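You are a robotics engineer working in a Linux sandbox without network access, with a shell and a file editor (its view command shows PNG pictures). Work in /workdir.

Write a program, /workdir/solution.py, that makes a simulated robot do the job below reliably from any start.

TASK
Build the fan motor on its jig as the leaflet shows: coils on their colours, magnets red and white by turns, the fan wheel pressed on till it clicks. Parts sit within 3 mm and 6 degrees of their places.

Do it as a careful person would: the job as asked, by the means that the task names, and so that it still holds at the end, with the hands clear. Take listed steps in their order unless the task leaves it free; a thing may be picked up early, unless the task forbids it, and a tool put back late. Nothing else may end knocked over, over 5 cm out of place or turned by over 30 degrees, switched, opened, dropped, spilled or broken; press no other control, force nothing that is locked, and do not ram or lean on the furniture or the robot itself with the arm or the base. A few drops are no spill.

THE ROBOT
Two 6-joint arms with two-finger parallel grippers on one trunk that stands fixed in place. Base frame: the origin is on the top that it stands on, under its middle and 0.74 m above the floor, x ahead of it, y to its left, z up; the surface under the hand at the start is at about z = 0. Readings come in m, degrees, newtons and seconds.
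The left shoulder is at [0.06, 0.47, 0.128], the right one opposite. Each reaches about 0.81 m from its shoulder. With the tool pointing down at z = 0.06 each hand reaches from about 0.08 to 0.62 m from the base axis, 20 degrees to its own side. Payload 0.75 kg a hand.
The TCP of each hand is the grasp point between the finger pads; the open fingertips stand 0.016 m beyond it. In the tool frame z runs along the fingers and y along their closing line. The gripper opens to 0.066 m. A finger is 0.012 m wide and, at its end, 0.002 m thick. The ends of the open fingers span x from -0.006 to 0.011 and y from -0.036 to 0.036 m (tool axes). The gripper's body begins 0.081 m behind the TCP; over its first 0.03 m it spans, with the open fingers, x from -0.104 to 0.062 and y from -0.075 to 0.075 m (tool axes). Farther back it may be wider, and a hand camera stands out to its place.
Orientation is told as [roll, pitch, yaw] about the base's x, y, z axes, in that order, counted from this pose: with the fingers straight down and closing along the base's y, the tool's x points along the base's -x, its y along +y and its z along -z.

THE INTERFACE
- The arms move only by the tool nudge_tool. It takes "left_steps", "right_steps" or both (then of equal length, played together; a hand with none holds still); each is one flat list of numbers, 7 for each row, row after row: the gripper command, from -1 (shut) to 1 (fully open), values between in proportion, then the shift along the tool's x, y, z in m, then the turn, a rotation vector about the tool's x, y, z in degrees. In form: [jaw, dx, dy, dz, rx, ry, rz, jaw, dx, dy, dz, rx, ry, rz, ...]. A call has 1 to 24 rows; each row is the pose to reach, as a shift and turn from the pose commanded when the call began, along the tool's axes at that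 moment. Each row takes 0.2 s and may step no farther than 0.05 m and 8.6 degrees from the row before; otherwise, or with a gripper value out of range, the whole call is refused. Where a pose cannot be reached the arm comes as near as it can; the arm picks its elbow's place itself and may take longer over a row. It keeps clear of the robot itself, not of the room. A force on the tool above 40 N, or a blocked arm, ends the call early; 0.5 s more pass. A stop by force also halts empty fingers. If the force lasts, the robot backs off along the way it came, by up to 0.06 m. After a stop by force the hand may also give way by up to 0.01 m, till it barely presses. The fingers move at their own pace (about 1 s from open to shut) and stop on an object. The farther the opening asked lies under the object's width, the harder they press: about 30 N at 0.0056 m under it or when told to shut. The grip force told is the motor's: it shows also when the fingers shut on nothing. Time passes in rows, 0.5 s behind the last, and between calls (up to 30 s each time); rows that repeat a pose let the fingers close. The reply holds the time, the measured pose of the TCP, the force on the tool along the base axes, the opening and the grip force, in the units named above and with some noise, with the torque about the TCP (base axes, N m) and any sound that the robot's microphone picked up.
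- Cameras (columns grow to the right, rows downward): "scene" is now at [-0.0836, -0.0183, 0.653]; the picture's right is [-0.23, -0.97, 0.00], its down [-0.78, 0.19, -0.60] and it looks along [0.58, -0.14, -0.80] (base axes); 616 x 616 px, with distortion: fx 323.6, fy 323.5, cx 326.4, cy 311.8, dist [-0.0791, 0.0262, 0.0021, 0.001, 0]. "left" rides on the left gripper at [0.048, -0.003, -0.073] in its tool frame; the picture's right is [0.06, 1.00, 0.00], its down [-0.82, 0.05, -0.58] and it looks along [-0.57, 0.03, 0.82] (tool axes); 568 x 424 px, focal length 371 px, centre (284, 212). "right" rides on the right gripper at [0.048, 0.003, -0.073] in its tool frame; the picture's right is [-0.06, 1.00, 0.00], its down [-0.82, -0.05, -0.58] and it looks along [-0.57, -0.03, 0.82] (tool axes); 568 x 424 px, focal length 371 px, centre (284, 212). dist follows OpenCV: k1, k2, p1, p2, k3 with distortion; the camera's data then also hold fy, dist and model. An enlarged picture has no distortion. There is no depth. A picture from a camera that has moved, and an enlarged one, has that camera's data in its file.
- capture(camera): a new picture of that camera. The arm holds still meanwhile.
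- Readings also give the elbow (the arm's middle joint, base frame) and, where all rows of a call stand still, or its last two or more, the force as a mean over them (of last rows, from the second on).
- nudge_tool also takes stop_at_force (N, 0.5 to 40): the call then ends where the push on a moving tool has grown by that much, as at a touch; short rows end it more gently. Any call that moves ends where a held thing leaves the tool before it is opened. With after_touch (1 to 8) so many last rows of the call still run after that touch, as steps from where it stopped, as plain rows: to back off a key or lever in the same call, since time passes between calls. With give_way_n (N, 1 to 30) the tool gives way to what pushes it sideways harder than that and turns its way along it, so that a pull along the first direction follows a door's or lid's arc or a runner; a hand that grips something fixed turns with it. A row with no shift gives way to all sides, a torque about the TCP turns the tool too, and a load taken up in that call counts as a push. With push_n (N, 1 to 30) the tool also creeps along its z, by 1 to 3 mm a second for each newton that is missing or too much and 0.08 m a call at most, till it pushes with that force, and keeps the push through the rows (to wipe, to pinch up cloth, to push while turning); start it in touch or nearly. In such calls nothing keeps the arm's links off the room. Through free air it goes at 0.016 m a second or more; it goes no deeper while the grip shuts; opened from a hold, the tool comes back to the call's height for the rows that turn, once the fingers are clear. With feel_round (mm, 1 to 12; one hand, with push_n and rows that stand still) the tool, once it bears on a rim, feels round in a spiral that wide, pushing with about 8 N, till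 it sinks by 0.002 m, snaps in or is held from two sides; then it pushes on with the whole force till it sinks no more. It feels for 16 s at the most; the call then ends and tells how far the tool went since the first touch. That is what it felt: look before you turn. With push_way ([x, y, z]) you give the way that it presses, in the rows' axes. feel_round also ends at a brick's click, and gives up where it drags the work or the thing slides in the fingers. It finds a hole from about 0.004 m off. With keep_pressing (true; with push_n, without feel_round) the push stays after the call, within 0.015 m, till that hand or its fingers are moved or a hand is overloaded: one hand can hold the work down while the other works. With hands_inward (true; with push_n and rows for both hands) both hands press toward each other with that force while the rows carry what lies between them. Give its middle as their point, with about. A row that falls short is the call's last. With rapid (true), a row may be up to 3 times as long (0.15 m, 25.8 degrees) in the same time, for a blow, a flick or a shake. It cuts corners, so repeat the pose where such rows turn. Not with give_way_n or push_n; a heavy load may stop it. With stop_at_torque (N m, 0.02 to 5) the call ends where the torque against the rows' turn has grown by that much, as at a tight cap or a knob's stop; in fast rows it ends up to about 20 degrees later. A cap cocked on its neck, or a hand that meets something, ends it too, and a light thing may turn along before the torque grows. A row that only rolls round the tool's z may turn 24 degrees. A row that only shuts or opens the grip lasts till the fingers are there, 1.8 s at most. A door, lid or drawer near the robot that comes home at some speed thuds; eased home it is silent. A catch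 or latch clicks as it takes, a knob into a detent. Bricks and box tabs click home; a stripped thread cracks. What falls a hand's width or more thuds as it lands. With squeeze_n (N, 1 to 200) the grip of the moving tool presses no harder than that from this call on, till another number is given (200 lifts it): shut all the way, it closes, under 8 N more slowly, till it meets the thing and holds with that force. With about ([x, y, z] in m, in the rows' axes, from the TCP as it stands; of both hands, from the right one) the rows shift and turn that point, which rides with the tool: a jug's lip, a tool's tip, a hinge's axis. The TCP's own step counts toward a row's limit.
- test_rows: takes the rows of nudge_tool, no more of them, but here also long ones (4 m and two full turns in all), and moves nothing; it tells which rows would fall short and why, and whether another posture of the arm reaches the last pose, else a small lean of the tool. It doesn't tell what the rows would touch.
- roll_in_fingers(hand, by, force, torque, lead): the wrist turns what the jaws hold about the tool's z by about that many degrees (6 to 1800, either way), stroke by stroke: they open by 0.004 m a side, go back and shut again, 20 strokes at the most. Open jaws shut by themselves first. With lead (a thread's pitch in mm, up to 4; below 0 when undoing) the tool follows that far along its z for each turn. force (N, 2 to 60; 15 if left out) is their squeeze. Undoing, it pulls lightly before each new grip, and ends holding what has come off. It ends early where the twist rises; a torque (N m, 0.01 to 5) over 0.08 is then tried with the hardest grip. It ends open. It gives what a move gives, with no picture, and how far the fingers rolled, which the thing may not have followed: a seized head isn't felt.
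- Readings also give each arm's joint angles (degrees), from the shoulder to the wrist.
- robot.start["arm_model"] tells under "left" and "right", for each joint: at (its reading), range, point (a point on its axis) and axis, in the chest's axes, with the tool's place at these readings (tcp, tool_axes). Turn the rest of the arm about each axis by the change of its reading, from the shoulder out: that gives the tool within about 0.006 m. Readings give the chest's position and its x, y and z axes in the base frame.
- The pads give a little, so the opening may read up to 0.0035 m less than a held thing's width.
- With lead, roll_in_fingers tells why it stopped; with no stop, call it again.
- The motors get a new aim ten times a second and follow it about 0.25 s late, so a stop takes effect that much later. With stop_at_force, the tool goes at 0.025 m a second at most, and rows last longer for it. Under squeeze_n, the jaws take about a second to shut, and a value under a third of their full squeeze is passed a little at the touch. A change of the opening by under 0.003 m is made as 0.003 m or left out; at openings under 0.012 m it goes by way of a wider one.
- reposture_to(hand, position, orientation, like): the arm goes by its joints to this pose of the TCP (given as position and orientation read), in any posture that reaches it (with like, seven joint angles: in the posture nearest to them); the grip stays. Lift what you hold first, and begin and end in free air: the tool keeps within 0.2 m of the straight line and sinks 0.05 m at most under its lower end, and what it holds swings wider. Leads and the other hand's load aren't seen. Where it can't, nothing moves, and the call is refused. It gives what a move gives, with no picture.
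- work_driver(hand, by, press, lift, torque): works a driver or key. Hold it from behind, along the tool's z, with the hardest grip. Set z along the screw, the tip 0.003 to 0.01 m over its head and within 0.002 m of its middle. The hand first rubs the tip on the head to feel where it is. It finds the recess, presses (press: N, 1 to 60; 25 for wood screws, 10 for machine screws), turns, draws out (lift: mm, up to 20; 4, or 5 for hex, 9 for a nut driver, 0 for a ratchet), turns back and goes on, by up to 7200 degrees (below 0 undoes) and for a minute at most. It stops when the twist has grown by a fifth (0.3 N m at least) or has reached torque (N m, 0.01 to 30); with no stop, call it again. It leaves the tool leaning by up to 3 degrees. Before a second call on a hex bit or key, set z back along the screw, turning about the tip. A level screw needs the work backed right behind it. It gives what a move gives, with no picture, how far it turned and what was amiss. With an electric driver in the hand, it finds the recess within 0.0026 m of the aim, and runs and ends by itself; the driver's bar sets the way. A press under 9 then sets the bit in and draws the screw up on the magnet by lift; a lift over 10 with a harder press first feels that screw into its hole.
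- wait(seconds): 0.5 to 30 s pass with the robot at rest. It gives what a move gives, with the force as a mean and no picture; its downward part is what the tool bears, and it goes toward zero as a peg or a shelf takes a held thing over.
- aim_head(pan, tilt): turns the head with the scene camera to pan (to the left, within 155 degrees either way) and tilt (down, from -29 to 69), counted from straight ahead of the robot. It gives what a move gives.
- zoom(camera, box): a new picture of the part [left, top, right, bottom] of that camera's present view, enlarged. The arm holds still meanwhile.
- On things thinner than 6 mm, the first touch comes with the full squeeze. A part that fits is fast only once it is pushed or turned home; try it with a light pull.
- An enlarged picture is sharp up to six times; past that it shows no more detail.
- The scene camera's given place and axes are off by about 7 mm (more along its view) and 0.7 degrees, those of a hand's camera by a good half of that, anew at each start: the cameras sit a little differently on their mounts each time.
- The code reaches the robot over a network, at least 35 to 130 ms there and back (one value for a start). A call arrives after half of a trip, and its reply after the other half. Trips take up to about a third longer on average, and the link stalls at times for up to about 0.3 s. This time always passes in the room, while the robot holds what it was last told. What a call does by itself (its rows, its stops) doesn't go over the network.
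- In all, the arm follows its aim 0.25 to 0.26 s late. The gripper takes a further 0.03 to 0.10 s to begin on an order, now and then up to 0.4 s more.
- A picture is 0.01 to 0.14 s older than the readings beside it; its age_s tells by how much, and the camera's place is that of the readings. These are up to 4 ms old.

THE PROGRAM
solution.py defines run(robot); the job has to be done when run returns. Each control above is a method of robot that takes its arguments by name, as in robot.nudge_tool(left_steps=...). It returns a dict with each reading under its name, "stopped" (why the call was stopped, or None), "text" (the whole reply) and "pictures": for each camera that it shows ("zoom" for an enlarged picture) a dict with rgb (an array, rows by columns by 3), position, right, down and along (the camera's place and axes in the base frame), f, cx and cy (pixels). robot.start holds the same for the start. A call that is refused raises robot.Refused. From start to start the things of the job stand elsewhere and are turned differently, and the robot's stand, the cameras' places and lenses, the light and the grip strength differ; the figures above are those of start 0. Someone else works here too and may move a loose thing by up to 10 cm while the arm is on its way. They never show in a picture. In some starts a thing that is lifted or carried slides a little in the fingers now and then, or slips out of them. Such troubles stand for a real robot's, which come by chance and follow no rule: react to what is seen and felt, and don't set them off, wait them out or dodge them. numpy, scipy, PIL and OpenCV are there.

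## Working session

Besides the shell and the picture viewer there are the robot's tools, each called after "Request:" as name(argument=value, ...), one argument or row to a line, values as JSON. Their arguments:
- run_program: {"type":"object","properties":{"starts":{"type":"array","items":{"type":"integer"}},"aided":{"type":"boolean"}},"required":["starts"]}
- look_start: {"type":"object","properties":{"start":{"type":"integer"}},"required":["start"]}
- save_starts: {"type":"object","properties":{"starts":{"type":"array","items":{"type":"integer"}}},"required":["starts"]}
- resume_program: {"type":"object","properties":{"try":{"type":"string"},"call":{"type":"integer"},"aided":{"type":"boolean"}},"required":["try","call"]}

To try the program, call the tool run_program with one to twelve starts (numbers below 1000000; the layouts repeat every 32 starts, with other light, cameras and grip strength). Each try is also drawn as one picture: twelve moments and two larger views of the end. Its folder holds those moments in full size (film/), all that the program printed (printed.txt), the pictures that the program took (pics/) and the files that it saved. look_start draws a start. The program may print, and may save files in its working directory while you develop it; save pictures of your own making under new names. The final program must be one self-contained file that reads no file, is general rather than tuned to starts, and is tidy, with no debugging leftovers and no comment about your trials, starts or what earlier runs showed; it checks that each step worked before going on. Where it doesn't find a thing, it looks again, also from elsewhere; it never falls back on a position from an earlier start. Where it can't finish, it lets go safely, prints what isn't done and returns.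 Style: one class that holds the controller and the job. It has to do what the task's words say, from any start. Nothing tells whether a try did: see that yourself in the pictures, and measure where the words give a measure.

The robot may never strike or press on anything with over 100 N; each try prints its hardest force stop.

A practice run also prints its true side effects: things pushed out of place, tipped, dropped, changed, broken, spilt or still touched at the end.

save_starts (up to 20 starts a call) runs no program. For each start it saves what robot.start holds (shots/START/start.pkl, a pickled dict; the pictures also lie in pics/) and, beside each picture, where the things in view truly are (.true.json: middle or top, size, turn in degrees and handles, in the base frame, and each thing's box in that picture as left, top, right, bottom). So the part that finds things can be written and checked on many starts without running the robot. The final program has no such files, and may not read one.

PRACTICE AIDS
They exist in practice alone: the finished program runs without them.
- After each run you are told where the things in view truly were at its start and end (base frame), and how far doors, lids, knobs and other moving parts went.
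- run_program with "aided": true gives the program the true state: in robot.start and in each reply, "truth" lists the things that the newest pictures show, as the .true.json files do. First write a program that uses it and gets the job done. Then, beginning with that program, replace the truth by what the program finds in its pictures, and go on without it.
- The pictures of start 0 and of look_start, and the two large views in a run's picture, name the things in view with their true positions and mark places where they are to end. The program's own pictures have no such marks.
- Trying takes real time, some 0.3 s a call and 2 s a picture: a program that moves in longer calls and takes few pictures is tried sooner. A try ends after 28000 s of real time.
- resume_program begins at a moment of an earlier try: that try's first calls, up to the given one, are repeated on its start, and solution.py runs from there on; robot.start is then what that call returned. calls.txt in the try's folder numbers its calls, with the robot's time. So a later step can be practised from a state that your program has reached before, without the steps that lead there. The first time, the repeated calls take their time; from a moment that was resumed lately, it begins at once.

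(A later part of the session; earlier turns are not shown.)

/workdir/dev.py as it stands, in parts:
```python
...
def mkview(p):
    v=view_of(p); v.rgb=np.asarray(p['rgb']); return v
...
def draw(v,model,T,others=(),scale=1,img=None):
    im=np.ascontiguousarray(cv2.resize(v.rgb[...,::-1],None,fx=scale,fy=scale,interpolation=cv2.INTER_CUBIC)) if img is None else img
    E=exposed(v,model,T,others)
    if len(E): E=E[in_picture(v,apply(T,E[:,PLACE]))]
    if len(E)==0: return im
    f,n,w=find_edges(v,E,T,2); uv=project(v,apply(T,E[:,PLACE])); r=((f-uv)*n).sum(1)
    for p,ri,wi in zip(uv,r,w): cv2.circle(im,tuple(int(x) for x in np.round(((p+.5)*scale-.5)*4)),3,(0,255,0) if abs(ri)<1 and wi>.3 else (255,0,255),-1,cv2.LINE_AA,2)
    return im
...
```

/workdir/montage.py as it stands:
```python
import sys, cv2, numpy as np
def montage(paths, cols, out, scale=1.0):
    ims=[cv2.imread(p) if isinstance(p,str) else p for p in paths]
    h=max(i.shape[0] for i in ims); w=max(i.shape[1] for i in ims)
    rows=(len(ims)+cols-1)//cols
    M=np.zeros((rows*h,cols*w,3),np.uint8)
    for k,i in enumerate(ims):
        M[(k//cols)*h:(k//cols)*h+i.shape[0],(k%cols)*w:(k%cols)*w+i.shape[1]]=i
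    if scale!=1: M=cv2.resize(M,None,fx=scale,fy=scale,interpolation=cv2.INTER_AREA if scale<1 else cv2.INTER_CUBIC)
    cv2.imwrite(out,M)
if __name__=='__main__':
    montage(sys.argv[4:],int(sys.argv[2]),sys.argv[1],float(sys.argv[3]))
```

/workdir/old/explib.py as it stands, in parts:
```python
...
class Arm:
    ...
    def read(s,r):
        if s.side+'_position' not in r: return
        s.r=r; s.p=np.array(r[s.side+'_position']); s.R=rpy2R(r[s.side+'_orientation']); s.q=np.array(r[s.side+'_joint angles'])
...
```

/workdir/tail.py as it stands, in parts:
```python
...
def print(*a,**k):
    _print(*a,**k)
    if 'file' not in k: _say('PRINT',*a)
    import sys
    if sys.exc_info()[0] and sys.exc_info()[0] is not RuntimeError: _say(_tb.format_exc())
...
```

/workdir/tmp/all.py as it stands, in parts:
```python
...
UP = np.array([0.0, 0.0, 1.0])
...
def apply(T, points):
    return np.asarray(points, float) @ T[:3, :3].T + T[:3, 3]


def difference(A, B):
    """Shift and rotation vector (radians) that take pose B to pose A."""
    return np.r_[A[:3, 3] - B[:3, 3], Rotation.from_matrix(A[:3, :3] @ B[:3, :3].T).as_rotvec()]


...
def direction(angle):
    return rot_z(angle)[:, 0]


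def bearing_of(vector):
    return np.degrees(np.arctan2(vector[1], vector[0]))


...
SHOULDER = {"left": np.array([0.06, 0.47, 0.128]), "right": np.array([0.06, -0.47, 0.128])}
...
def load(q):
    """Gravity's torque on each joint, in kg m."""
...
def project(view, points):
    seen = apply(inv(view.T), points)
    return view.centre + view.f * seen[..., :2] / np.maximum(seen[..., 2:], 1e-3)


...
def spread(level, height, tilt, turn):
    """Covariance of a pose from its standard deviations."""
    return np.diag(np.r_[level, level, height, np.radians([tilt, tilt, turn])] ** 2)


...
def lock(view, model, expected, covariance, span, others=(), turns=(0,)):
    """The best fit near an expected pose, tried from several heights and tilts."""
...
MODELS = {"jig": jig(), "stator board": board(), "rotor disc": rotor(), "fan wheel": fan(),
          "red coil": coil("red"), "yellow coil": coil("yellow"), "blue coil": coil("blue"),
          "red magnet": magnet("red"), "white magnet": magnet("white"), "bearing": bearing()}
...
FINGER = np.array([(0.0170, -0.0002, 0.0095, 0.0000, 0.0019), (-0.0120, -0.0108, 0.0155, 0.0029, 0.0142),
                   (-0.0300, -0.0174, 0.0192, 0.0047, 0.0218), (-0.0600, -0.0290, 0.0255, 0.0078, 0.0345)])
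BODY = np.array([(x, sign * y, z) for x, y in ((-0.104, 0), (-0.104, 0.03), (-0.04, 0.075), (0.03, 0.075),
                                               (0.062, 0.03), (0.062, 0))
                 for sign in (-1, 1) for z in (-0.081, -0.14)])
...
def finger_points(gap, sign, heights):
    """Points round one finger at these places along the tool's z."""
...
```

Request:
run_program(
  starts=[64,65,66,67,68,69,70,71,72,73,74,75],
  aided=true,
)

```text
start 64: the program ran to its end; ended at 220 s after 206 calls; force stops 0; side effects: none; picture: runs/027_start64/film.png
truly, at the start (base frame, m): stator board middle [0.17, -0.012, 0.017], turned 92.0 degrees; red coil middle [0.341, 0.045, 0.008], turned -57.0 degrees; yellow coil middle [0.444, 0.068, 0.008], turned -79.0 degrees; blue coil middle [0.307, 0.183, 0.008], turned 11.0 degrees; red coil middle [0.291, 0.229, 0.008], turned -114.0 degrees; yellow coil middle [0.352, 0.147, 0.008], turned 53.0 degrees; blue coil middle [0.245, 0.194, 0.008], turned -102.0 degrees; red coil middle [0.486, 0.287, 0.008], turned 32.0 degrees; yellow coil middle [0.233, 0.296, 0.008], turned -66.0 degrees; blue coil middle [0.318, 0.335, 0.008], turned -37.0 degrees; double row bearing middle [0.349, 0.29, 0.006], turned 116.0 degrees; rotor disc middle [0.136, -0.235, 0.014], turned 36.0 degrees; red magnet middle [0.166, -0.342, 0.007], turned 170.0 degrees; white magnet middle [0.169, -0.536, 0.007], turned -168.0 degrees; red magnet middle [0.21, -0.417, 0.007], turned -76.0 degrees; white magnet middle [0.277, -0.397, 0.007], turned -77.0 degrees
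truly, at the end (base frame, m): stator board middle [0.341, -0.1, 0.029], turned -90.0 degrees; red coil middle [0.341, 0.045, 0.008], turned -57.0 degrees; yellow coil middle [0.444, 0.068, 0.008], turned -79.0 degrees; blue coil middle [0.307, 0.183, 0.008], turned 11.0 degrees; red coil middle [0.291, 0.229, 0.008], turned -114.0 degrees; yellow coil middle [0.352, 0.147, 0.008], turned 53.0 degrees; blue coil middle [0.245, 0.194, 0.008], turned -102.0 degrees; red coil middle [0.486, 0.287, 0.008], turned 32.0 degrees; yellow coil middle [0.233, 0.296, 0.008], turned -66.0 degrees; blue coil middle [0.318, 0.335, 0.008], turned -37.0 degrees; double row bearing middle [0.341, -0.1, 0.041], turned 86.0 degrees; rotor disc middle [0.341, -0.1, 0.048], turned 30.0 degrees; red magnet middle [0.166, -0.342, 0.007], turned 170.0 degrees; white magnet middle [0.169, -0.536, 0.007], turned -168.0 degrees; red magnet middle [0.21, -0.417, 0.007], turned -76.0 degrees; white magnet middle [0.277, -0.397, 0.007], turned -77.0 degrees
The fan motor is built.
t=300 built 5 clicked False notseated 0 setdown 0

start 65: the program ran to its end; ended at 188 s after 174 calls; force stops 0; side effects: none; picture: runs/027_start65/film.png
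truly, at the start (base frame, m): stator board middle [0.251, 0.119, 0.017], turned -124.0 degrees; red coil middle [0.28, 0.365, 0.008], turned -90.0 degrees; yellow coil middle [0.366, 0.131, 0.008], turned 120.0 degrees; blue coil middle [0.479, 0.149, 0.008], turned 85.0 degrees; red coil middle [0.288, 0.301, 0.008], turned 171.0 degrees; yellow coil middle [0.343, 0.347, 0.008], turned -96.0 degrees; blue coil middle [0.224, 0.258, 0.008], turned 132.0 degrees; red coil middle [0.356, 0.406, 0.008], turned 53.0 degrees; yellow coil middle [0.232, 0.388, 0.008], turned -8.0 degrees; blue coil middle [0.155, 0.295, 0.008], turned -16.0 degrees; double row bearing middle [0.25, -0.186, 0.006], turned 146.0 degrees; rotor disc middle [0.127, -0.16, 0.014], turned 162.0 degrees; red magnet middle [0.264, -0.402, 0.007], turned -133.0 degrees; white magnet middle [0.052, -0.345, 0.007], turned -84.0 degrees; red magnet middle [0.426, -0.361, 0.007], turned -98.0 degrees; white magnet middle [0.233, -0.46, 0.007], turned -41.0 degrees
truly, at the end (base frame, m): stator board middle [0.341, -0.05, 0.029], turned -90.0 degrees; red coil middle [0.28, 0.365, 0.008], turned -90.0 degrees; yellow coil middle [0.366, 0.131, 0.008], turned 120.0 degrees; blue coil middle [0.479, 0.149, 0.008], turned 85.0 degrees; red coil middle [0.288, 0.301, 0.008], turned 171.0 degrees; yellow coil middle [0.343, 0.347, 0.008], turned -96.0 degrees; blue coil middle [0.224, 0.258, 0.008], turned 132.0 degrees; red coil middle [0.356, 0.406, 0.008], turned 53.0 degrees; yellow coil middle [0.232, 0.388, 0.008], turned -8.0 degrees; blue coil middle [0.155, 0.295, 0.008], turned -16.0 degrees; rotor disc middle [0.342, -0.05, 0.048], turned 150.0 degrees; red magnet middle [0.264, -0.402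, 0.007], turned -133.0 degrees; white magnet middle [0.052, -0.345, 0.007], turned -84.0 degrees; red magnet middle [0.426, -0.361, 0.007], turned -98.0 degrees; white magnet middle [0.233, -0.46, 0.007], turned -41.0 degrees; red magnet middle [0.288, -0.291, 0.007], turned -46.0 degrees
The fan motor is built.
t=288 built 5 clicked False notseated 0 setdown 0

start 66: the program ran to its end; ended at 226 s after 241 calls; force stops 0; side effects: none; picture: runs/027_start66/film.png
truly, at the start (base frame, m): stator board middle [0.152, 0.198, 0.017], turned 5.0 degrees; red coil middle [0.331, 0.252, 0.008], turned 109.0 degrees; yellow coil middle [0.257, 0.178, 0.008], turned 31.0 degrees; blue coil middle [0.411, 0.207, 0.008], turned 81.0 degrees; red coil middle [0.29, 0.222, 0.008], turned 164.0 degrees; yellow coil middle [0.414, 0.346, 0.008], turned 5.0 degrees; blue coil middle [0.293, 0.378, 0.008], turned -130.0 degrees; red coil middle [0.386, 0.421, 0.008], turned -85.0 degrees; yellow coil middle [0.236, 0.369, 0.008], turned -150.0 degrees; blue coil middle [0.27, 0.424, 0.008], turned -71.0 degrees; double row bearing middle [0.023, 0.282, 0.006], turned -26.0 degrees; rotor disc middle [0.166, 0.011, 0.014], turned -136.0 degrees; red magnet middle [0.156, -0.265, 0.007], turned 84.0 degrees; white magnet middle [0.22, -0.302, 0.007], turned 3.0 degrees; red magnet middle [0.247, -0.215, 0.007], turned -110.0 degrees; white magnet middle [0.22, -0.357, 0.007], turned 68.0 degrees
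truly, at the end (base frame, m): stator board middle [0.341, 0.0, 0.029], turned -90.0 degrees; red coil middle [0.331, 0.252, 0.008], turned 109.0 degrees; yellow coil middle [0.257, 0.178, 0.008], turned 31.0 degrees; blue coil middle [0.411, 0.207, 0.008], turned 81.0 degrees; red coil middle [0.29, 0.222, 0.008], turned 164.0 degrees; yellow coil middle [0.414, 0.346, 0.008], turned 5.0 degrees; blue coil middle [0.293, 0.378, 0.008], turned -130.0 degrees; red coil middle [0.386, 0.421, 0.008], turned -85.0 degrees; yellow coil middle [0.236, 0.369, 0.008], turned -150.0 degrees; blue coil middle [0.27, 0.424, 0.008], turned -71.0 degrees; double row bearing middle [0.341, 0.0, 0.041], turned 8.0 degrees; rotor disc middle [0.342, 0.0, 0.048], turned -150.0 degrees; red magnet middle [0.156, -0.265, 0.007], turned 84.0 degrees; white magnet middle [0.22, -0.302, 0.007], turned 3.0 degrees; red magnet middle [0.247, -0.215, 0.007], turned -110.0 degrees; white magnet middle [0.22, -0.357, 0.007], turned 68.0 degrees
The fan motor is built.
t=350 built 5 clicked False notseated 0 setdown 0

start 67: the program ran to its end; ended at 186 s after 172 calls; force stops 0; side effects: none; picture: runs/027_start67/film.png
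truly, at the start (base frame, m): stator board middle [0.387, 0.113, 0.017], turned 1.0 degrees; red coil middle [0.063, 0.065, 0.008], turned -155.0 degrees; yellow coil middle [0.198, 0.168, 0.008], turned -102.0 degrees; blue coil middle [0.259, 0.172, 0.008], turned 103.0 degrees; red coil middle [0.173, 0.239, 0.008], turned -67.0 degrees; yellow coil middle [0.384, 0.328, 0.008], turned -96.0 degrees; blue coil middle [0.111, 0.166, 0.008], turned -25.0 degrees; red coil middle [0.444, 0.282, 0.008], turned 9.0 degrees; yellow coil middle [0.256, 0.246, 0.008], turned 176.0 degrees; blue coil middle [0.346, 0.258, 0.008], turned -122.0 degrees; double row bearing middle [0.151, -0.054, 0.006], turned 70.0 degrees; rotor disc middle [0.121, -0.211, 0.014], turned -38.0 degrees; red magnet middle [0.095, -0.351, 0.007], turned 118.0 degrees; white magnet middle [0.217, -0.392, 0.007], turned -28.0 degrees; red magnet middle [0.165, -0.331, 0.007], turned 41.0 degrees; white magnet middle [0.255, -0.463, 0.007], turned 59.0 degrees
truly, at the end (base frame, m): stator board middle [0.29, -0.049, 0.029], turned -90.0 degrees; red coil middle [0.063, 0.065, 0.008], turned -155.0 degrees; yellow coil middle [0.198, 0.168, 0.008], turned -102.0 degrees; blue coil middle [0.259, 0.172, 0.008], turned 103.0 degrees; red coil middle [0.173, 0.239, 0.008], turned -67.0 degrees; yellow coil middle [0.384, 0.328, 0.008], turned -96.0 degrees; blue coil middle [0.111, 0.166, 0.008], turned -25.0 degrees; red coil middle [0.444, 0.282, 0.008], turned 9.0 degrees; yellow coil middle [0.256, 0.246, 0.008], turned 176.0 degrees; blue coil middle [0.346, 0.258, 0.008], turned -122.0 degrees; rotor disc middle [0.291, -0.048, 0.048], turned -29.0 degrees; red magnet middle [0.095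, -0.351, 0.007], turned 118.0 degrees; white magnet middle [0.217, -0.392, 0.007], turned -28.0 degrees; red magnet middle [0.165, -0.331, 0.007], turned 41.0 degrees; white magnet middle [0.255, -0.463, 0.007], turned 59.0 degrees; red magnet middle [0.34, -0.38, 0.007], turned -67.0 degrees
The fan motor is built.
t=276 built 5 clicked False notseated 0 setdown 0

start 68: the program ran to its end; ended at 164 s after 166 calls; force stops 0; side effects: none; picture: runs/027_start68/film.png
truly, at the start (base frame, m): stator board middle [0.373, 0.06, 0.017], turned -59.0 degrees; red coil middle [0.195, 0.129, 0.008], turned -2.0 degrees; yellow coil middle [0.2, 0.198, 0.008], turned -127.0 degrees; blue coil middle [0.286, 0.211, 0.008], turned 121.0 degrees; red coil middle [0.371, 0.208, 0.008], turned -22.0 degrees; yellow coil middle [0.369, 0.268, 0.008], turned -15.0 degrees; blue coil middle [0.19, 0.254, 0.008], turned -79.0 degrees; red coil middle [0.463, 0.3, 0.008], turned -20.0 degrees; yellow coil middle [0.116, 0.258, 0.008], turned -116.0 degrees; blue coil middle [0.325, 0.312, 0.008], turned -123.0 degrees; double row bearing middle [0.196, -0.021, 0.006], turned -19.0 degrees; rotor disc middle [0.528, -0.406, 0.014], turned 92.0 degrees; red magnet middle [0.179, -0.351, 0.007], turned -53.0 degrees; white magnet middle [0.31, -0.497, 0.007], turned -119.0 degrees; red magnet middle [0.273, -0.439, 0.007], turned -78.0 degrees; white magnet middle [0.323, -0.554, 0.007], turned 29.0 degrees
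truly, at the end (base frame, m): stator board middle [0.339, -0.1, 0.029], turned -90.0 degrees; red coil middle [0.195, 0.129, 0.008], turned -2.0 degrees; yellow coil middle [0.2, 0.198, 0.008], turned -127.0 degrees; blue coil middle [0.286, 0.211, 0.008], turned 121.0 degrees; red coil middle [0.371, 0.208, 0.008], turned -22.0 degrees; yellow coil middle [0.369, 0.268, 0.008], turned -15.0 degrees; blue coil middle [0.19, 0.254, 0.008], turned -79.0 degrees; red coil middle [0.463, 0.3, 0.008], turned -20.0 degrees; yellow coil middle [0.116, 0.258, 0.008], turned -116.0 degrees; blue coil middle [0.325, 0.312, 0.008], turned -123.0 degrees; rotor disc middle [0.339, -0.1, 0.048], turned 150.0 degrees; red magnet middle [0.179, -0.351, 0.007], turned -53.0 degrees; white magnet middle [0.31, -0.497, 0.007], turned -119.0 degrees; red magnet middle [0.273, -0.439, 0.007], turned -78.0 degrees; white magnet middle [0.323, -0.554, 0.007], turned 29.0 degrees; red magnet middle [0.436, -0.413, 0.007], turned -27.0 degrees
The fan motor is built.
t=270 built 5 clicked False notseated 0 setdown 0

start 69: the program ran to its end; ended at 178 s after 172 calls; force stops 0; side effects: none; picture: runs/027_start69/film.png
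truly, at the start (base frame, m): stator board middle [0.192, 0.066, 0.017], turned -152.0 degrees; red coil middle [0.378, 0.101, 0.008], turned 84.0 degrees; yellow coil middle [0.351, 0.155, 0.008], turned 141.0 degrees; blue coil middle [0.276, 0.197, 0.008], turned 74.0 degrees; red coil middle [0.345, 0.356, 0.008], turned -96.0 degrees; yellow coil middle [0.326, 0.282, 0.008], turned 171.0 degrees; blue coil middle [0.073, 0.241, 0.008], turned -130.0 degrees; red coil middle [0.465, 0.455, 0.008], turned -80.0 degrees; yellow coil middle [0.239, 0.441, 0.008], turned -86.0 degrees; blue coil middle [0.286, 0.484, 0.008], turned 14.0 degrees; double row bearing middle [0.269, -0.158, 0.006], turned -27.0 degrees; rotor disc middle [0.087, -0.134, 0.014], turned -135.0 degrees; red magnet middle [0.305, -0.206, 0.007], turned 24.0 degrees; white magnet middle [0.188, -0.405, 0.007], turned 141.0 degrees; red magnet middle [0.231, -0.28, 0.007], turned -117.0 degrees; white magnet middle [0.268, -0.372, 0.007], turned -21.0 degrees
truly, at the end (base frame, m): stator board middle [0.34, 0.0, 0.029], turned -90.0 degrees; red coil middle [0.378, 0.101, 0.008], turned 84.0 degrees; yellow coil middle [0.351, 0.155, 0.008], turned 141.0 degrees; blue coil middle [0.276, 0.197, 0.008], turned 74.0 degrees; red coil middle [0.345, 0.356, 0.008], turned -96.0 degrees; yellow coil middle [0.326, 0.282, 0.008], turned 171.0 degrees; blue coil middle [0.073, 0.241, 0.008], turned -130.0 degrees; red coil middle [0.465, 0.455, 0.008], turned -80.0 degrees; yellow coil middle [0.239, 0.441, 0.008], turned -86.0 degrees; blue coil middle [0.286, 0.484, 0.008], turned 14.0 degrees; rotor disc middle [0.34, 0.001, 0.048], turned -150.0 degrees; red magnet middle [0.305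, -0.206, 0.007], turned 24.0 degrees; white magnet middle [0.188, -0.405, 0.007], turned 141.0 degrees; red magnet middle [0.231, -0.28, 0.007], turned -117.0 degrees; white magnet middle [0.268, -0.372, 0.007], turned -21.0 degrees; red magnet middle [0.424, -0.305, 0.007], turned 168.0 degrees
The fan motor is built.
t=265 built 5 clicked False notseated 0 setdown 0

start 70: the program ran to its end; ended at 182 s after 158 calls; force stops 0; side effects: none; picture: runs/027_start70/film.png
truly, at the start (base frame, m): stator board middle [0.429, 0.205, 0.017], turned 67.0 degrees; red coil middle [0.199, 0.158, 0.008], turned 146.0 degrees; yellow coil middle [0.246, 0.107, 0.008], turned -106.0 degrees; blue coil middle [0.227, 0.241, 0.008], turned 30.0 degrees; red coil middle [0.346, 0.336, 0.008], turned 113.0 degrees; yellow coil middle [0.312, 0.19, 0.008], turned -103.0 degrees; blue coil middle [0.248, 0.305, 0.008], turned 175.0 degrees; red coil middle [0.457, 0.35, 0.008], turned -123.0 degrees; yellow coil middle [0.236, 0.354, 0.008], turned -27.0 degrees; blue coil middle [0.231, 0.463, 0.008], turned 99.0 degrees; double row bearing middle [0.398, -0.128, 0.006], turned -169.0 degrees; rotor disc middle [0.154, -0.119, 0.014], turned -29.0 degrees; red magnet middle [0.141, -0.236, 0.007], turned 6.0 degrees; white magnet middle [0.274, -0.276, 0.007], turned -73.0 degrees; red magnet middle [0.233, -0.308, 0.007], turned 2.0 degrees; white magnet middle [0.142, -0.314, 0.007], turned 176.0 degrees
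truly, at the end (base frame, m): stator board middle [0.29, -0.051, 0.029], turned -90.0 degrees; red coil middle [0.199, 0.158, 0.008], turned 146.0 degrees; yellow coil middle [0.246, 0.107, 0.008], turned -106.0 degrees; blue coil middle [0.227, 0.241, 0.008], turned 30.0 degrees; red coil middle [0.346, 0.336, 0.008], turned 113.0 degrees; yellow coil middle [0.312, 0.19, 0.008], turned -103.0 degrees; blue coil middle [0.248, 0.305, 0.008], turned 175.0 degrees; red coil middle [0.457, 0.35, 0.008], turned -123.0 degrees; yellow coil middle [0.236, 0.354, 0.008], turned -27.0 degrees; blue coil middle [0.231, 0.463, 0.008], turned 99.0 degrees; double row bearing middle [0.29, -0.051, 0.041], turned 165.0 degrees; rotor disc middle [0.29, -0.052, 0.048], turned -30.0 degrees; red magnet middle [0.141, -0.236, 0.007], turned 6.0 degrees; white magnet middle [0.274, -0.276, 0.007], turned -73.0 degrees; red magnet middle [0.233, -0.308, 0.007], turned 2.0 degrees; white magnet middle [0.142, -0.314, 0.007], turned 176.0 degrees
The fan motor is built.
t=269 built 5 clicked False notseated 0 setdown 0

start 71: the program ran to its end; ended at 174 s after 155 calls; force stops 0; side effects: none; picture: runs/027_start71/film.png
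truly, at the start (base frame, m): stator board middle [0.133, 0.114, 0.017], turned 161.0 degrees; red coil middle [0.241, 0.243, 0.008], turned -54.0 degrees; yellow coil middle [0.336, 0.342, 0.008], turned -54.0 degrees; blue coil middle [0.498, 0.357, 0.008], turned -89.0 degrees; red coil middle [0.427, 0.404, 0.008], turned -58.0 degrees; yellow coil middle [0.323, 0.425, 0.008], turned 100.0 degrees; blue coil middle [0.306, 0.285, 0.008], turned -59.0 degrees; red coil middle [0.23, 0.434, 0.008], turned -115.0 degrees; yellow coil middle [0.345, 0.471, 0.008], turned -103.0 degrees; blue coil middle [0.437, 0.452, 0.008], turned 120.0 degrees; double row bearing middle [0.44, 0.573, 0.006], turned 101.0 degrees; rotor disc middle [0.198, -0.061, 0.014], turned 105.0 degrees; red magnet middle [0.065, -0.163, 0.007], turned 130.0 degrees; white magnet middle [0.171, -0.35, 0.007], turned -171.0 degrees; red magnet middle [0.269, -0.189, 0.007], turned -109.0 degrees; white magnet middle [0.31, -0.322, 0.007], turned -166.0 degrees
truly, at the end (base frame, m): stator board middle [0.34, 0.1, 0.029], turned -90.0 degrees; red coil middle [0.241, 0.243, 0.008], turned -54.0 degrees; yellow coil middle [0.336, 0.342, 0.008], turned -54.0 degrees; blue coil middle [0.498, 0.357, 0.008], turned -89.0 degrees; red coil middle [0.427, 0.404, 0.008], turned -58.0 degrees; yellow coil middle [0.323, 0.425, 0.008], turned 100.0 degrees; blue coil middle [0.306, 0.285, 0.008], turned -59.0 degrees; red coil middle [0.23, 0.434, 0.008], turned -115.0 degrees; yellow coil middle [0.345, 0.471, 0.008], turned -103.0 degrees; blue coil middle [0.437, 0.452, 0.008], turned 120.0 degrees; rotor disc middle [0.339, 0.101, 0.048], turned 150.0 degrees; red magnet middle [0.065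, -0.163, 0.007], turned 130.0 degrees; white magnet middle [0.171, -0.35, 0.007], turned -171.0 degrees; red magnet middle [0.269, -0.189, 0.007], turned -109.0 degrees; white magnet middle [0.31, -0.322, 0.007], turned -166.0 degrees; red magnet middle [0.454, -0.144, 0.007], turned 86.0 degrees
The fan motor is built.
t=260 built 5 clicked False notseated 0 setdown 0

start 72: the program ran to its end; ended at 188 s after 165 calls; force stops 0; side effects: none; picture: runs/027_start72/film.png
truly, at the start (base frame, m): stator board middle [0.518, 0.142, 0.017], turned 33.0 degrees; red coil middle [0.138, 0.02, 0.008], turned -4.0 degrees; yellow coil middle [0.196, 0.164, 0.008], turned -149.0 degrees; blue coil middle [0.244, 0.087, 0.008], turned -171.0 degrees; red coil middle [0.382, 0.14, 0.008], turned -104.0 degrees; yellow coil middle [0.351, 0.205, 0.008], turned -11.0 degrees; blue coil middle [0.111, 0.189, 0.008], turned 177.0 degrees; red coil middle [0.436, 0.246, 0.008], turned -85.0 degrees; yellow coil middle [0.074, 0.265, 0.008], turned 147.0 degrees; blue coil middle [0.296, 0.217, 0.008], turned 132.0 degrees; double row bearing middle [0.256, -0.239, 0.006], turned -74.0 degrees; rotor disc middle [0.503, -0.491, 0.014], turned -89.0 degrees; red magnet middle [0.156, -0.341, 0.007], turned -58.0 degrees; white magnet middle [0.18, -0.455, 0.007], turned 64.0 degrees; red magnet middle [0.279, -0.44, 0.007], turned -52.0 degrees; white magnet middle [0.279, -0.538, 0.007], turned 87.0 degrees
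truly, at the end (base frame, m): stator board middle [0.34, -0.1, 0.029], turned -90.0 degrees; red coil middle [0.138, 0.02, 0.008], turned -4.0 degrees; yellow coil middle [0.196, 0.164, 0.008], turned -149.0 degrees; blue coil middle [0.244, 0.087, 0.008], turned -171.0 degrees; red coil middle [0.382, 0.14, 0.008], turned -104.0 degrees; yellow coil middle [0.351, 0.205, 0.008], turned -11.0 degrees; blue coil middle [0.111, 0.189, 0.008], turned 177.0 degrees; red coil middle [0.436, 0.246, 0.008], turned -85.0 degrees; yellow coil middle [0.074, 0.265, 0.008], turned 147.0 degrees; blue coil middle [0.296, 0.217, 0.008], turned 132.0 degrees; double row bearing middle [0.341, -0.101, 0.041], turned -71.0 degrees; rotor disc middle [0.341, -0.101, 0.048], turned -30.0 degrees; red magnet middle [0.156, -0.341, 0.007], turned -58.0 degrees; white magnet middle [0.18, -0.455, 0.007], turned 64.0 degrees; red magnet middle [0.279, -0.44, 0.007], turned -52.0 degrees; white magnet middle [0.279, -0.538, 0.007], turned 87.0 degrees
The fan motor is built.
t=274 built 5 clicked False notseated 0 setdown 0

start 73: the program ran to its end; ended at 166 s after 182 calls; force stops 0; side effects: none; picture: runs/027_start73/film.png
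truly, at the start (base frame, m): stator board middle [0.208, 0.101, 0.017], turned -109.0 degrees; red coil middle [0.073, 0.159, 0.008], turned 15.0 degrees; yellow coil middle [0.332, 0.16, 0.008], turned -110.0 degrees; blue coil middle [0.436, 0.202, 0.008], turned 62.0 degrees; red coil middle [0.348, 0.22, 0.008], turned -122.0 degrees; yellow coil middle [0.477, 0.372, 0.008], turned -21.0 degrees; blue coil middle [0.115, 0.353, 0.008], turned -29.0 degrees; red coil middle [0.45, 0.444, 0.008], turned -77.0 degrees; yellow coil middle [0.384, 0.357, 0.008], turned -2.0 degrees; blue coil middle [0.386, 0.447, 0.008], turned -40.0 degrees; double row bearing middle [0.479, 0.008, 0.006], turned -65.0 degrees; rotor disc middle [0.175, -0.069, 0.014], turned 157.0 degrees; red magnet middle [0.165, -0.359, 0.007], turned 139.0 degrees; white magnet middle [0.296, -0.294, 0.007], turned 38.0 degrees; red magnet middle [0.282, -0.115, 0.007], turned -71.0 degrees; white magnet middle [0.424, -0.243, 0.007], turned -95.0 degrees
truly, at the end (base frame, m): stator board middle [0.34, -0.001, 0.029], turned -90.0 degrees; red coil middle [0.073, 0.159, 0.008], turned 15.0 degrees; yellow coil middle [0.332, 0.16, 0.008], turned -110.0 degrees; blue coil middle [0.436, 0.202, 0.008], turned 62.0 degrees; red coil middle [0.348, 0.22, 0.008], turned -122.0 degrees; yellow coil middle [0.477, 0.372, 0.008], turned -21.0 degrees; blue coil middle [0.115, 0.353, 0.008], turned -29.0 degrees; red coil middle [0.45, 0.444, 0.008], turned -77.0 degrees; yellow coil middle [0.384, 0.357, 0.008], turned -2.0 degrees; blue coil middle [0.386, 0.447, 0.008], turned -40.0 degrees; double row bearing middle [0.34, -0.001, 0.041], turned -75.0 degrees; rotor disc middle [0.339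, -0.001, 0.048], turned 150.0 degrees; red magnet middle [0.165, -0.359, 0.007], turned 139.0 degrees; white magnet middle [0.296, -0.294, 0.007], turned 38.0 degrees; red magnet middle [0.282, -0.115, 0.007], turned -71.0 degrees; white magnet middle [0.424, -0.243, 0.007], turned -95.0 degrees
The fan motor is built.
t=274 built 5 clicked False notseated 0 setdown 0

start 74: the program ran to its end; ended at 206 s after 180 calls; force stops 0; side effects: none; picture: runs/027_start74/film.png
truly, at the start (base frame, m): stator board middle [0.411, 0.137, 0.017], turned 78.0 degrees; red coil middle [0.297, 0.185, 0.008], turned -99.0 degrees; yellow coil middle [0.24, 0.209, 0.008], turned -113.0 degrees; blue coil middle [0.35, 0.261, 0.008], turned -66.0 degrees; red coil middle [0.281, 0.273, 0.008], turned -122.0 degrees; yellow coil middle [0.363, 0.314, 0.008], turned -93.0 degrees; blue coil middle [0.155, 0.235, 0.008], turned 59.0 degrees; red coil middle [0.375, 0.354, 0.008], turned -93.0 degrees; yellow coil middle [0.107, 0.237, 0.008], turned -42.0 degrees; blue coil middle [0.196, 0.375, 0.008], turned -72.0 degrees; double row bearing middle [0.147, -0.058, 0.006], turned -36.0 degrees; rotor disc middle [0.299, -0.254, 0.014], turned 159.0 degrees; red magnet middle [0.107, -0.233, 0.007], turned -59.0 degrees; white magnet middle [0.309, -0.395, 0.007], turned -68.0 degrees; red magnet middle [0.253, -0.429, 0.007], turned 83.0 degrees; white magnet middle [0.174, -0.374, 0.007], turned -96.0 degrees
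truly, at the end (base frame, m): stator board middle [0.34, -0.05, 0.029], turned -90.0 degrees; red coil middle [0.297, 0.185, 0.008], turned -99.0 degrees; yellow coil middle [0.24, 0.209, 0.008], turned -113.0 degrees; blue coil middle [0.35, 0.261, 0.008], turned -66.0 degrees; red coil middle [0.281, 0.273, 0.008], turned -122.0 degrees; yellow coil middle [0.363, 0.314, 0.008], turned -93.0 degrees; blue coil middle [0.155, 0.235, 0.008], turned 59.0 degrees; red coil middle [0.375, 0.354, 0.008], turned -93.0 degrees; yellow coil middle [0.107, 0.237, 0.008], turned -42.0 degrees; blue coil middle [0.196, 0.375, 0.008], turned -72.0 degrees; rotor disc middle [0.34, -0.05, 0.048], turned 150.0 degrees; red magnet middle [0.107, -0.233, 0.007], turned -59.0 degrees; white magnet middle [0.309, -0.395, 0.007], turned -68.0 degrees; red magnet middle [0.253, -0.429, 0.007], turned 83.0 degrees; white magnet middle [0.174, -0.374, 0.007], turned -96.0 degrees; red magnet middle [0.464, -0.383, 0.007], turned -161.0 degrees
The fan motor is built.
t=286 built 5 clicked False notseated 0 setdown 0

start 75: the program ran to its end; ended at 167 s after 160 calls; force stops 0; side effects: none; picture: runs/027_start75/film.png
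truly, at the start (base frame, m): stator board middle [0.185, 0.235, 0.017], turned -169.0 degrees; red coil middle [0.286, 0.353, 0.008], turned -110.0 degrees; yellow coil middle [0.242, 0.396, 0.008], turned -45.0 degrees; blue coil middle [0.346, 0.352, 0.008], turned -58.0 degrees; red coil middle [0.278, 0.477, 0.008], turned -22.0 degrees; yellow coil middle [0.362, 0.296, 0.008], turned 51.0 degrees; blue coil middle [0.186, 0.439, 0.008], turned 142.0 degrees; red coil middle [0.364, 0.512, 0.008], turned -5.0 degrees; yellow coil middle [0.309, 0.543, 0.008], turned 98.0 degrees; blue coil middle [0.192, 0.564, 0.008], turned -36.0 degrees; double row bearing middle [0.321, 0.223, 0.006], turned -23.0 degrees; rotor disc middle [0.504, -0.276, 0.014], turned 65.0 degrees; red magnet middle [0.251, -0.295, 0.007], turned 173.0 degrees; white magnet middle [0.211, -0.237, 0.007], turned -13.0 degrees; red magnet middle [0.365, -0.162, 0.007], turned -156.0 degrees; white magnet middle [0.135, -0.347, 0.007], turned 117.0 degrees
truly, at the end (base frame, m): stator board middle [0.339, 0.1, 0.029], turned -90.0 degrees; red coil middle [0.286, 0.353, 0.008], turned -110.0 degrees; yellow coil middle [0.242, 0.396, 0.008], turned -45.0 degrees; blue coil middle [0.346, 0.352, 0.008], turned -58.0 degrees; red coil middle [0.278, 0.477, 0.008], turned -22.0 degrees; yellow coil middle [0.362, 0.296, 0.008], turned 51.0 degrees; blue coil middle [0.186, 0.439, 0.008], turned 142.0 degrees; red coil middle [0.364, 0.512, 0.008], turned -5.0 degrees; yellow coil middle [0.309, 0.543, 0.008], turned 98.0 degrees; blue coil middle [0.192, 0.564, 0.008], turned -36.0 degrees; double row bearing middle [0.339, 0.1, 0.041], turned -33.0 degrees; rotor disc middle [0.34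, 0.099, 0.048], turned 90.0 degrees; red magnet middle [0.251, -0.295, 0.007], turned 173.0 degrees; white magnet middle [0.211, -0.237, 0.007], turned -13.0 degrees; red magnet middle [0.365, -0.162, 0.007], turned -156.0 degrees; white magnet middle [0.135, -0.347, 0.007], turned 117.0 degrees
The fan motor is built.
t=258 built 5 clicked False notseated 0 setdown 0
```

```bash
cd /workdir && cat > tmp/hv.py <<'E'
exec(open('/workdir/dev.py').read())
def mask_hand(v,tool,gap):
    for pts in (BODY*(1.1,1.1,1), np.vstack([BODY[::2]*(1.1,1.1,1),BODY[::2]*(1.1,1.1,1)-(0,0,.15)]),finger_points(gap,-1,FINGER[:,0]),finger_points(gap,1,FINGER[:,0])):
        cv2.fillConvexPoly(v.clear,cv2.convexHull(project(v,apply(tool,pts)).round().astype(np.int32)),0)
    v.clear=cv2.erode(v.clear,np.ones((9,9)))
ims=[]; out=[]
for d in sorted(glob.glob('runs/027_*')):
    for e in pickle.load(open(d+'/hover.pkl','rb')):
        v=mkview(e['pic']); built=[NS(kind=k,model=MODELS[k],T=T) for k,T in e['built']]; m=MODELS[e['kind']]; exp=e['tool']@e['in_hand']
        held=NS(model=m,T=exp); mask_hand(v,e['tool'],e['gap'])
        j=lock(v,built[0].model,built[0].T,spread(.003,.001,.3,.3),.008,built[1:]+[held])
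        v.T=built[0].T@inv(j.T)@v.T
        r=lock(v,m,exp,spread(.002,.0003,1,1),.004)
        dd=difference(r.T,exp); rad=direction(bearing_of(exp[:3,3]-SHOULDER[e['side']])); R=np.array([rad,np.cross(UP,rad),UP])
        tr={n.split()[-1]:np.array(c) for n,c,y in e['truth']}; key={'stator board':'board','rotor disc':'disc','fan wheel':'wheel'}[e['kind']]
        print(d[-2:],e['kind'][:5],e['side'][0],'jig %.2f/%d'%(j.score,j.count),'part %.2f/%d'%(r.score,r.count),'err(r,t,z)',(R@dd[:3]*1e3).round(1),'yaw %.1f'%np.degrees(dd[5]),'steps',' '.join('(%.1f %.1f %.0f)'%tuple(R@s*1e3) for s in e['steps'][:3]),'->%.0f'%(e['reached']*1e3))
        if d[-2:] in('64','65'): ims.append(draw(v,m,r.T,img=draw(v,built[0].model,built[0].T,built[1:]+[held])))
montage(ims[:6],3,'tmp/m.png',.6); print(v.rgb.shape)
E
python3 tmp/hv.py | sed 's/0 \]/]/; s/  */ /g'; python3 rep.py 027 120 | grep -v "FREE_H\|==\|lower" | head -30
```

```text
64 stato r jig 0.90/134 part 0.97/214 err(r,t,z) [-0.20 -0.20 -0.10] yaw 0.0 steps (0.2 -0.1 14) (0.5 -0.5 9) (0.6 -0.4 5) ->-0
64 rotor r jig 0.98/146 part 0.90/89 err(r,t,z) [ 0.00 0.30 -0.00] yaw -0.1 steps (0.5 0.4 14) (0.5 0.1 11) (-0.1 -0.2 7) ->-0
64 fan w r jig 0.97/173 part 0.93/56 err(r,t,z) [ 0.70 0.30 -0.00] yaw 0.2 steps (-0.5 -0.1 10) (0.2 0.1 6) (-0.4 0.0 1) ->-0
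65 stato l jig 0.87/146 part 0.92/104 err(r,t,z) [ 0.90 -1.00 0.10] yaw -0.5 steps (0.7 -0.0 13) (0.5 0.3 12) (0.7 0.4 12) ->1
65 rotor r jig 0.97/207 part 0.81/85 err(r,t,z) [ 1.50 -0.90 0.10] yaw -0.2 steps (-0.0 0.5 15) (0.4 0.2 13) (0.2 0.0 11) ->-0
65 fan w r jig 0.97/238 part 0.82/50 err(r,t,z) [-0.20 -0.70 0.00] yaw 0.5 steps (0.2 -0.6 12) (0.0 -0.7 8) (0.1 0.2 5) ->1
66 stato l jig 0.85/118 part 0.96/94 err(r,t,z) [ 1.10 -0.50 0.10] yaw 0.1 steps (0.2 -0.2 14) (-0.4 -0.1 11) (-0.9 -0.0 5) ->0
66 rotor r jig 0.94/172 part 0.79/39 err(r,t,z) [ 0.40 -2.70 0.00] yaw 0.0 steps (0.4 0.5 13) (0.1 0.6 12) (1.9 0.8 11) ->11
66 rotor r jig 0.95/167 part 0.81/26 err(r,t,z) [ 1.00 -2.20 0.00] yaw -0.1 steps (-0.1 -0.2 13) (0.8 0.8 12) (1.4 0.9 12) ->12
66 rotor r jig 0.95/167 part 0.82/26 err(r,t,z) [ 1.10 -1.90 0.00] yaw -0.4 steps (-0.5 0.0 14) (-0.5 -0.5 12) (0.3 -0.5 12) ->12
66 rotor r jig 0.95/164 part 0.86/25 err(r,t,z) [ 0.80 -2.40 0.00] yaw -0.5 steps (0.1 -0.6 13) (0.4 -0.3 12) (0.9 -0.3 12) ->12
66 rotor r jig 0.95/164 part 0.90/23 err(r,t,z) [ 1.40 -2.50 0.00] yaw -0.4 steps (0.4 0.1 15) (0.4 0.0 13) (0.7 0.4 12) ->12
66 rotor r jig 0.95/163 part 0.83/19 err(r,t,z) [ 1.20 -2.10 0.00] yaw -0.6 steps (0.0 0.3 14) (-0.6 0.6 12) (-0.6 0.5 12) ->12
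66 rotor r jig 0.95/166 part 0.83/18 err(r,t,z) [ 1.50 -2.40 0.00] yaw -0.5 steps (-0.5 -0.4 15) (-0.2 -0.2 12) (1.6 -0.3 12) ->12
66 rotor r jig 0.96/160 part 0.84/17 err(r,t,z) [ 1.20 -2.10 0.00] yaw -0.5 steps (-0.6 -0.3 14) (0.2 0.3 12) (1.2 0.4 12) ->1
66 fan w r jig 0.96/210 part 0.95/44 err(r,t,z) [ 0.40 -1.00 0.00] yaw 0.0 steps (-0.1 0.0 10) (0.2 0.1 6) (1.2 0.2 4) ->-1
67 stato l jig 0.88/140 part 0.96/120 err(r,t,z) [ 0.10 -0.60 -0.00] yaw -0.0 steps (-0.4 -0.0 12) (0.2 -0.1 8) (0.1 0.1 5) ->-0
67 rotor r jig 0.95/167 part 0.91/65 err(r,t,z) [ 2.20 0.50 0.00] yaw -0.1 steps (-0.2 0.1 13) (0.6 -0.2 11) (1.2 0.2 11) ->1
67 fan w r jig 0.94/179 part 0.97/51 err(r,t,z) [ 1.50 0.50 -0.00] yaw 0.1 steps (-0.8 0.2 11) (-0.7 0.4 6) (-0.5 0.2 2) ->0
68 stato r jig 0.92/112 part 0.97/75 err(r,t,z) [-1.10 0.50 -0.00] yaw -0.2 steps (0.5 0.9 14) (-0.1 -0.1 10) (0.5 -0.6 5) ->1
68 rotor r jig 0.97/155 part 0.85/88 err(r,t,z) [-0.50 1.20 -0.00] yaw -0.1 steps (-0.4 -0.4 15) (-0.5 -0.5 9) (0.0 -0.4 5) ->1
68 fan w r jig 0.97/174 part 0.92/55 err(r,t,z) [-0.20 0.70 -0.10] yaw 0.3 steps (0.2 -0.5 11) (0.4 -0.4 8) (0.5 -0.7 2) ->0
69 stato l jig 0.81/139 part 0.94/150 err(r,t,z) [ 0.10 -0.30 0.00] yaw -0.0 steps (0.4 -0.1 15) (1.1 -0.0 13) (1.3 -0.2 11) ->1
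69 rotor r jig 0.91/169 part 0.83/72 err(r,t,z) [ 1.40 1.20 0.00] yaw -0.1 steps (-0.4 -0.5 14) (-1.7 0.2 7) (-0.6 -0.1 2) ->-1
69 fan w r jig 0.93/215 part 0.95/50 err(r,t,z) [ 0.60 0.70 -0.00] yaw -0.0 steps (0.6 -0.3 11) (0.7 -0.2 7) (-0.0 -0.3 3) ->-0
70 stato l jig 0.86/136 part 0.95/106 err(r,t,z) [-0.20 -0.10 -0.00] yaw -0.0 steps (-0.6 0.1 12) (1.5 0.1 13) (0.8 -0.1 8) ->3
70 rotor r jig 0.94/164 part 0.84/65 err(r,t,z) [-0.90 0.30 -0.00] yaw -0.2 steps (0.3 0.0 14) (-0.5 -0.0 10) (-0.6 -0.5 4) ->-0
70 fan w r jig 0.95/178 part 0.96/47 err(r,t,z) [-0.40 0.20 -0.00] yaw 0.0 steps (0.2 0.0 10) (0.2 -0.3 6) (0.2 -0.5 1) ->1
71 stato l jig 0.89/122 part 0.95/205 err(r,t,z) [-0.30 0.10 -0.10] yaw 0.1 steps (0.2 0.0 13) (-0.0 0.2 8) (0.1 0.1 3) ->-0
71 rotor l jig 0.97/149 part 0.93/74 err(r,t,z) [-0.80 -0.30 -0.00] yaw -0.1 steps (0.6 -0.2 14) (0.1 -0.3 10) (0.2 -0.5 6) ->1
71 fan w l jig 0.97/143 part 0.92/45 err(r,t,z) [-1.80 -0.20 -0.00] yaw 0.3 steps (-0.3 -0.5 9) (1.0 -0.1 5) (0.5 -0.2 1) ->1
72 stato l jig 0.88/120 part 0.97/146 err(r,t,z) [-0.70 -1.80 -0.10] yaw -0.4 steps (0.3 -0.0 14) (0.5 -0.3 12) (0.4 0.2 9) ->1
72 rotor r jig 0.94/134 part 0.87/80 err(r,t,z) [-0.40 -0.80 0.00] yaw -0.2 steps (0.6 0.2 14) (0.7 0.0 11) (0.3 0.2 9) ->-0
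72 fan w r jig 0.97/159 part 0.96/53 err(r,t,z) [ 0.30 -1.00 0.00] yaw 0.0 steps (0.4 -0.0 11) (0.1 -0.1 7) (0.0 0.3 2) ->0
73 stato l jig 0.74/129 part 0.96/155 err(r,t,z) [-0.70 0.40 -0.10] yaw 0.1 steps (0.1 0.3 13) (-0.3 -0.5 7) (0.5 -0.3 4) ->-0
73 rotor r jig 0.81/170 part 0.78/68 err(r,t,z) [-1.50 1.10 -0.00] yaw -0.1 steps (0.4 -0.3 14) (-0.3 0.2 10) (0.6 0.3 8) ->-0
73 fan w r jig 0.91/205 part 0.92/46 err(r,t,z) [-0.90 0.40 -0.00] yaw -0.1 steps (0.1 -0.7 11) (0.1 -0.5 6) (-0.3 -0.4 0) ->0
74 stato l jig 0.67/115 part 0.96/152 err(r,t,z) [ 0.30 0.60 0.20] yaw -0.1 steps (0.1 0.5 15) (0.9 0.4 11) (0.0 -0.1 8) ->0
74 rotor r jig 0.84/198 part 0.85/101 err(r,t,z) [ 0.60 0.50 0.10] yaw -0.1 steps (0.3 -0.1 15) (-0.0 0.1 11) (-0.0 0.1 8) ->-0
74 fan w r jig 0.85/208 part 0.87/64 err(r,t,z) [ 0.40 0.40 0.10] yaw -0.2 steps (-0.0 0.0 11) (-0.0 -0.0 6) (-0.1 -0.1 3) ->0
75 stato l jig 0.81/110 part 0.95/205 err(r,t,z) [ 0.20 0.00 -0.10] yaw 0.0 steps (-0.3 -0.5 13) (-0.5 -0.3 8) (-0.7 0.0 3) ->-0
75 rotor r jig 0.93/118 part 0.98/8 err(r,t,z) [-0.60 -0.30 -0.00] yaw -0.3 steps (0.5 0.5 14) (-0.3 0.5 10) (0.3 0.8 7) ->1
75 fan w r jig 0.94/127 part 0.92/26 err(r,t,z) [-0.80 -0.60 -0.00] yaw -0.4 steps (-0.1 -0.4 9) (0.9 -1.0 9) (1.7 -0.3 6) ->1
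(616, 616, 3)
#178 TURNED 0 -0.7 [([0.341, -0.1, 0.048], [0.035, 0.062], 30.0, 0)]
#149 TURNED 0 -0.3 [([0.341, -0.05, 0.048], [0.035, 0.062], 150.0, 0)]
#150    lock locate_held rotor disc s0.72 n108 [-1.2 -1.6 1.0] [-5.4 4.2 0.7]
#159    lock locate_held rotor disc s0.71 n106 [-1.3 -1.7 1.0] [-5.8 4.5 0.6]
#168    lock locate_held rotor disc s0.77 n114 [-1.4 -1.9 1.1] [-6.4 5.0 0.7]
#179    lock locate_held rotor disc s0.73 n108 [-1.4 -1.9 1.0] [-6.7 5.1 0.8]
#189    lock locate_held rotor disc s0.74 n110 [-1.5 -2.0 1.0] [-7.1 5.5 0.7]
#212 TURNED 0 -1.1 [([0.341, -0.001, 0.048], [0.035, 0.062], -150.0, 0)]
#80    lock locate_held bearing s0.59 n81 [-1.8 -0.6 0.3] [4.2 7.0 0.0]
#141 TURNED 0 60.9 [([0.29, -0.048, 0.048], [0.035, 0.062], -29.0, 0)]
#82    lock locate_held bearing s0.53 n73 [2.2 0.6 -2.7] [0.2 -6.8 0.0]
#138 TURNED 0 59.9 [([0.339, -0.1, 0.048], [0.035, 0.062], 150.0, 0)]
#85    lock locate_loose bearing s0.58 n79 [-0.3 -0.2 -0.2] [-0.9 -0.4 0.0]
#144 TURNED 0 -1.4 [([0.34, 0.001, 0.048], [0.035, 0.062], -150.0, 0)]
#85    lock locate_held bearing s0.47 n64 [0.2 0.9 1.0] [2.3 -0.7 -0.0]
#85    lock locate_held bearing s0.48 n65 [-0.4 2.2 -1.3] [3.8 3.9 0.0]
#88    lock locate_held bearing s0.55 n75 [1.3 0.1 -4.4] [-3.6 -2.9 -0.0]
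#90    lock locate_held bearing s0.54 n72 [2.9 4.5 -2.4] [14.6 -9.2 0.0]
#134 TURNED 0 -0.2 [([0.29, -0.052, 0.048], [0.035, 0.062], -30.0, 0)]
#128 TURNED 0 59.8 [([0.34, 0.1, 0.048], [0.035, 0.062], 150.0, 0)]
#85    lock locate_held bearing s0.57 n78 [1.7 2.6 -3.4] [5.0 -4.3 -0.0]
#139 TURNED 0 59.7 [([0.341, -0.101, 0.048], [0.035, 0.062], -30.0, 0)]
#150    lock locate_held fan wheel s0.47 n40 [-1.2 -0.6 -0.1] [0.2 -2.1 1.9]
#32 survey missing ['red coil'] [('jig', '[342 3]', 0), ('rotor disc', '[178 -67]', 7), ('fan wheel', '[388 -135]', 9), 
#157 TURNED 0 -0.0 [([0.339, -0.001, 0.048], [0.035, 0.062], 150.0, 0)]
#151 TURNED 0 -0.3 [([0.34, -0.05, 0.048], [0.035, 0.062], 150.0, 0)]
#75    lock locate_loose bearing s0.59 n80 [0.1 0.0 -0.1] [-0.2 -0.6 -0.0]
#79    lock locate_held bearing s0.57 n74 [4.7 -3.2 -1.3] [-10.5 -16.9 0.0]
#82    lock locate_held bearing s0.55 n75 [-0.3 0.5 -0.8] [5.3 4.5 0.0]
#86    lock locate_held bearing s0.62 n85 [1.7 0.1 -1.2] [3.1 -6.0 -0.0]
```

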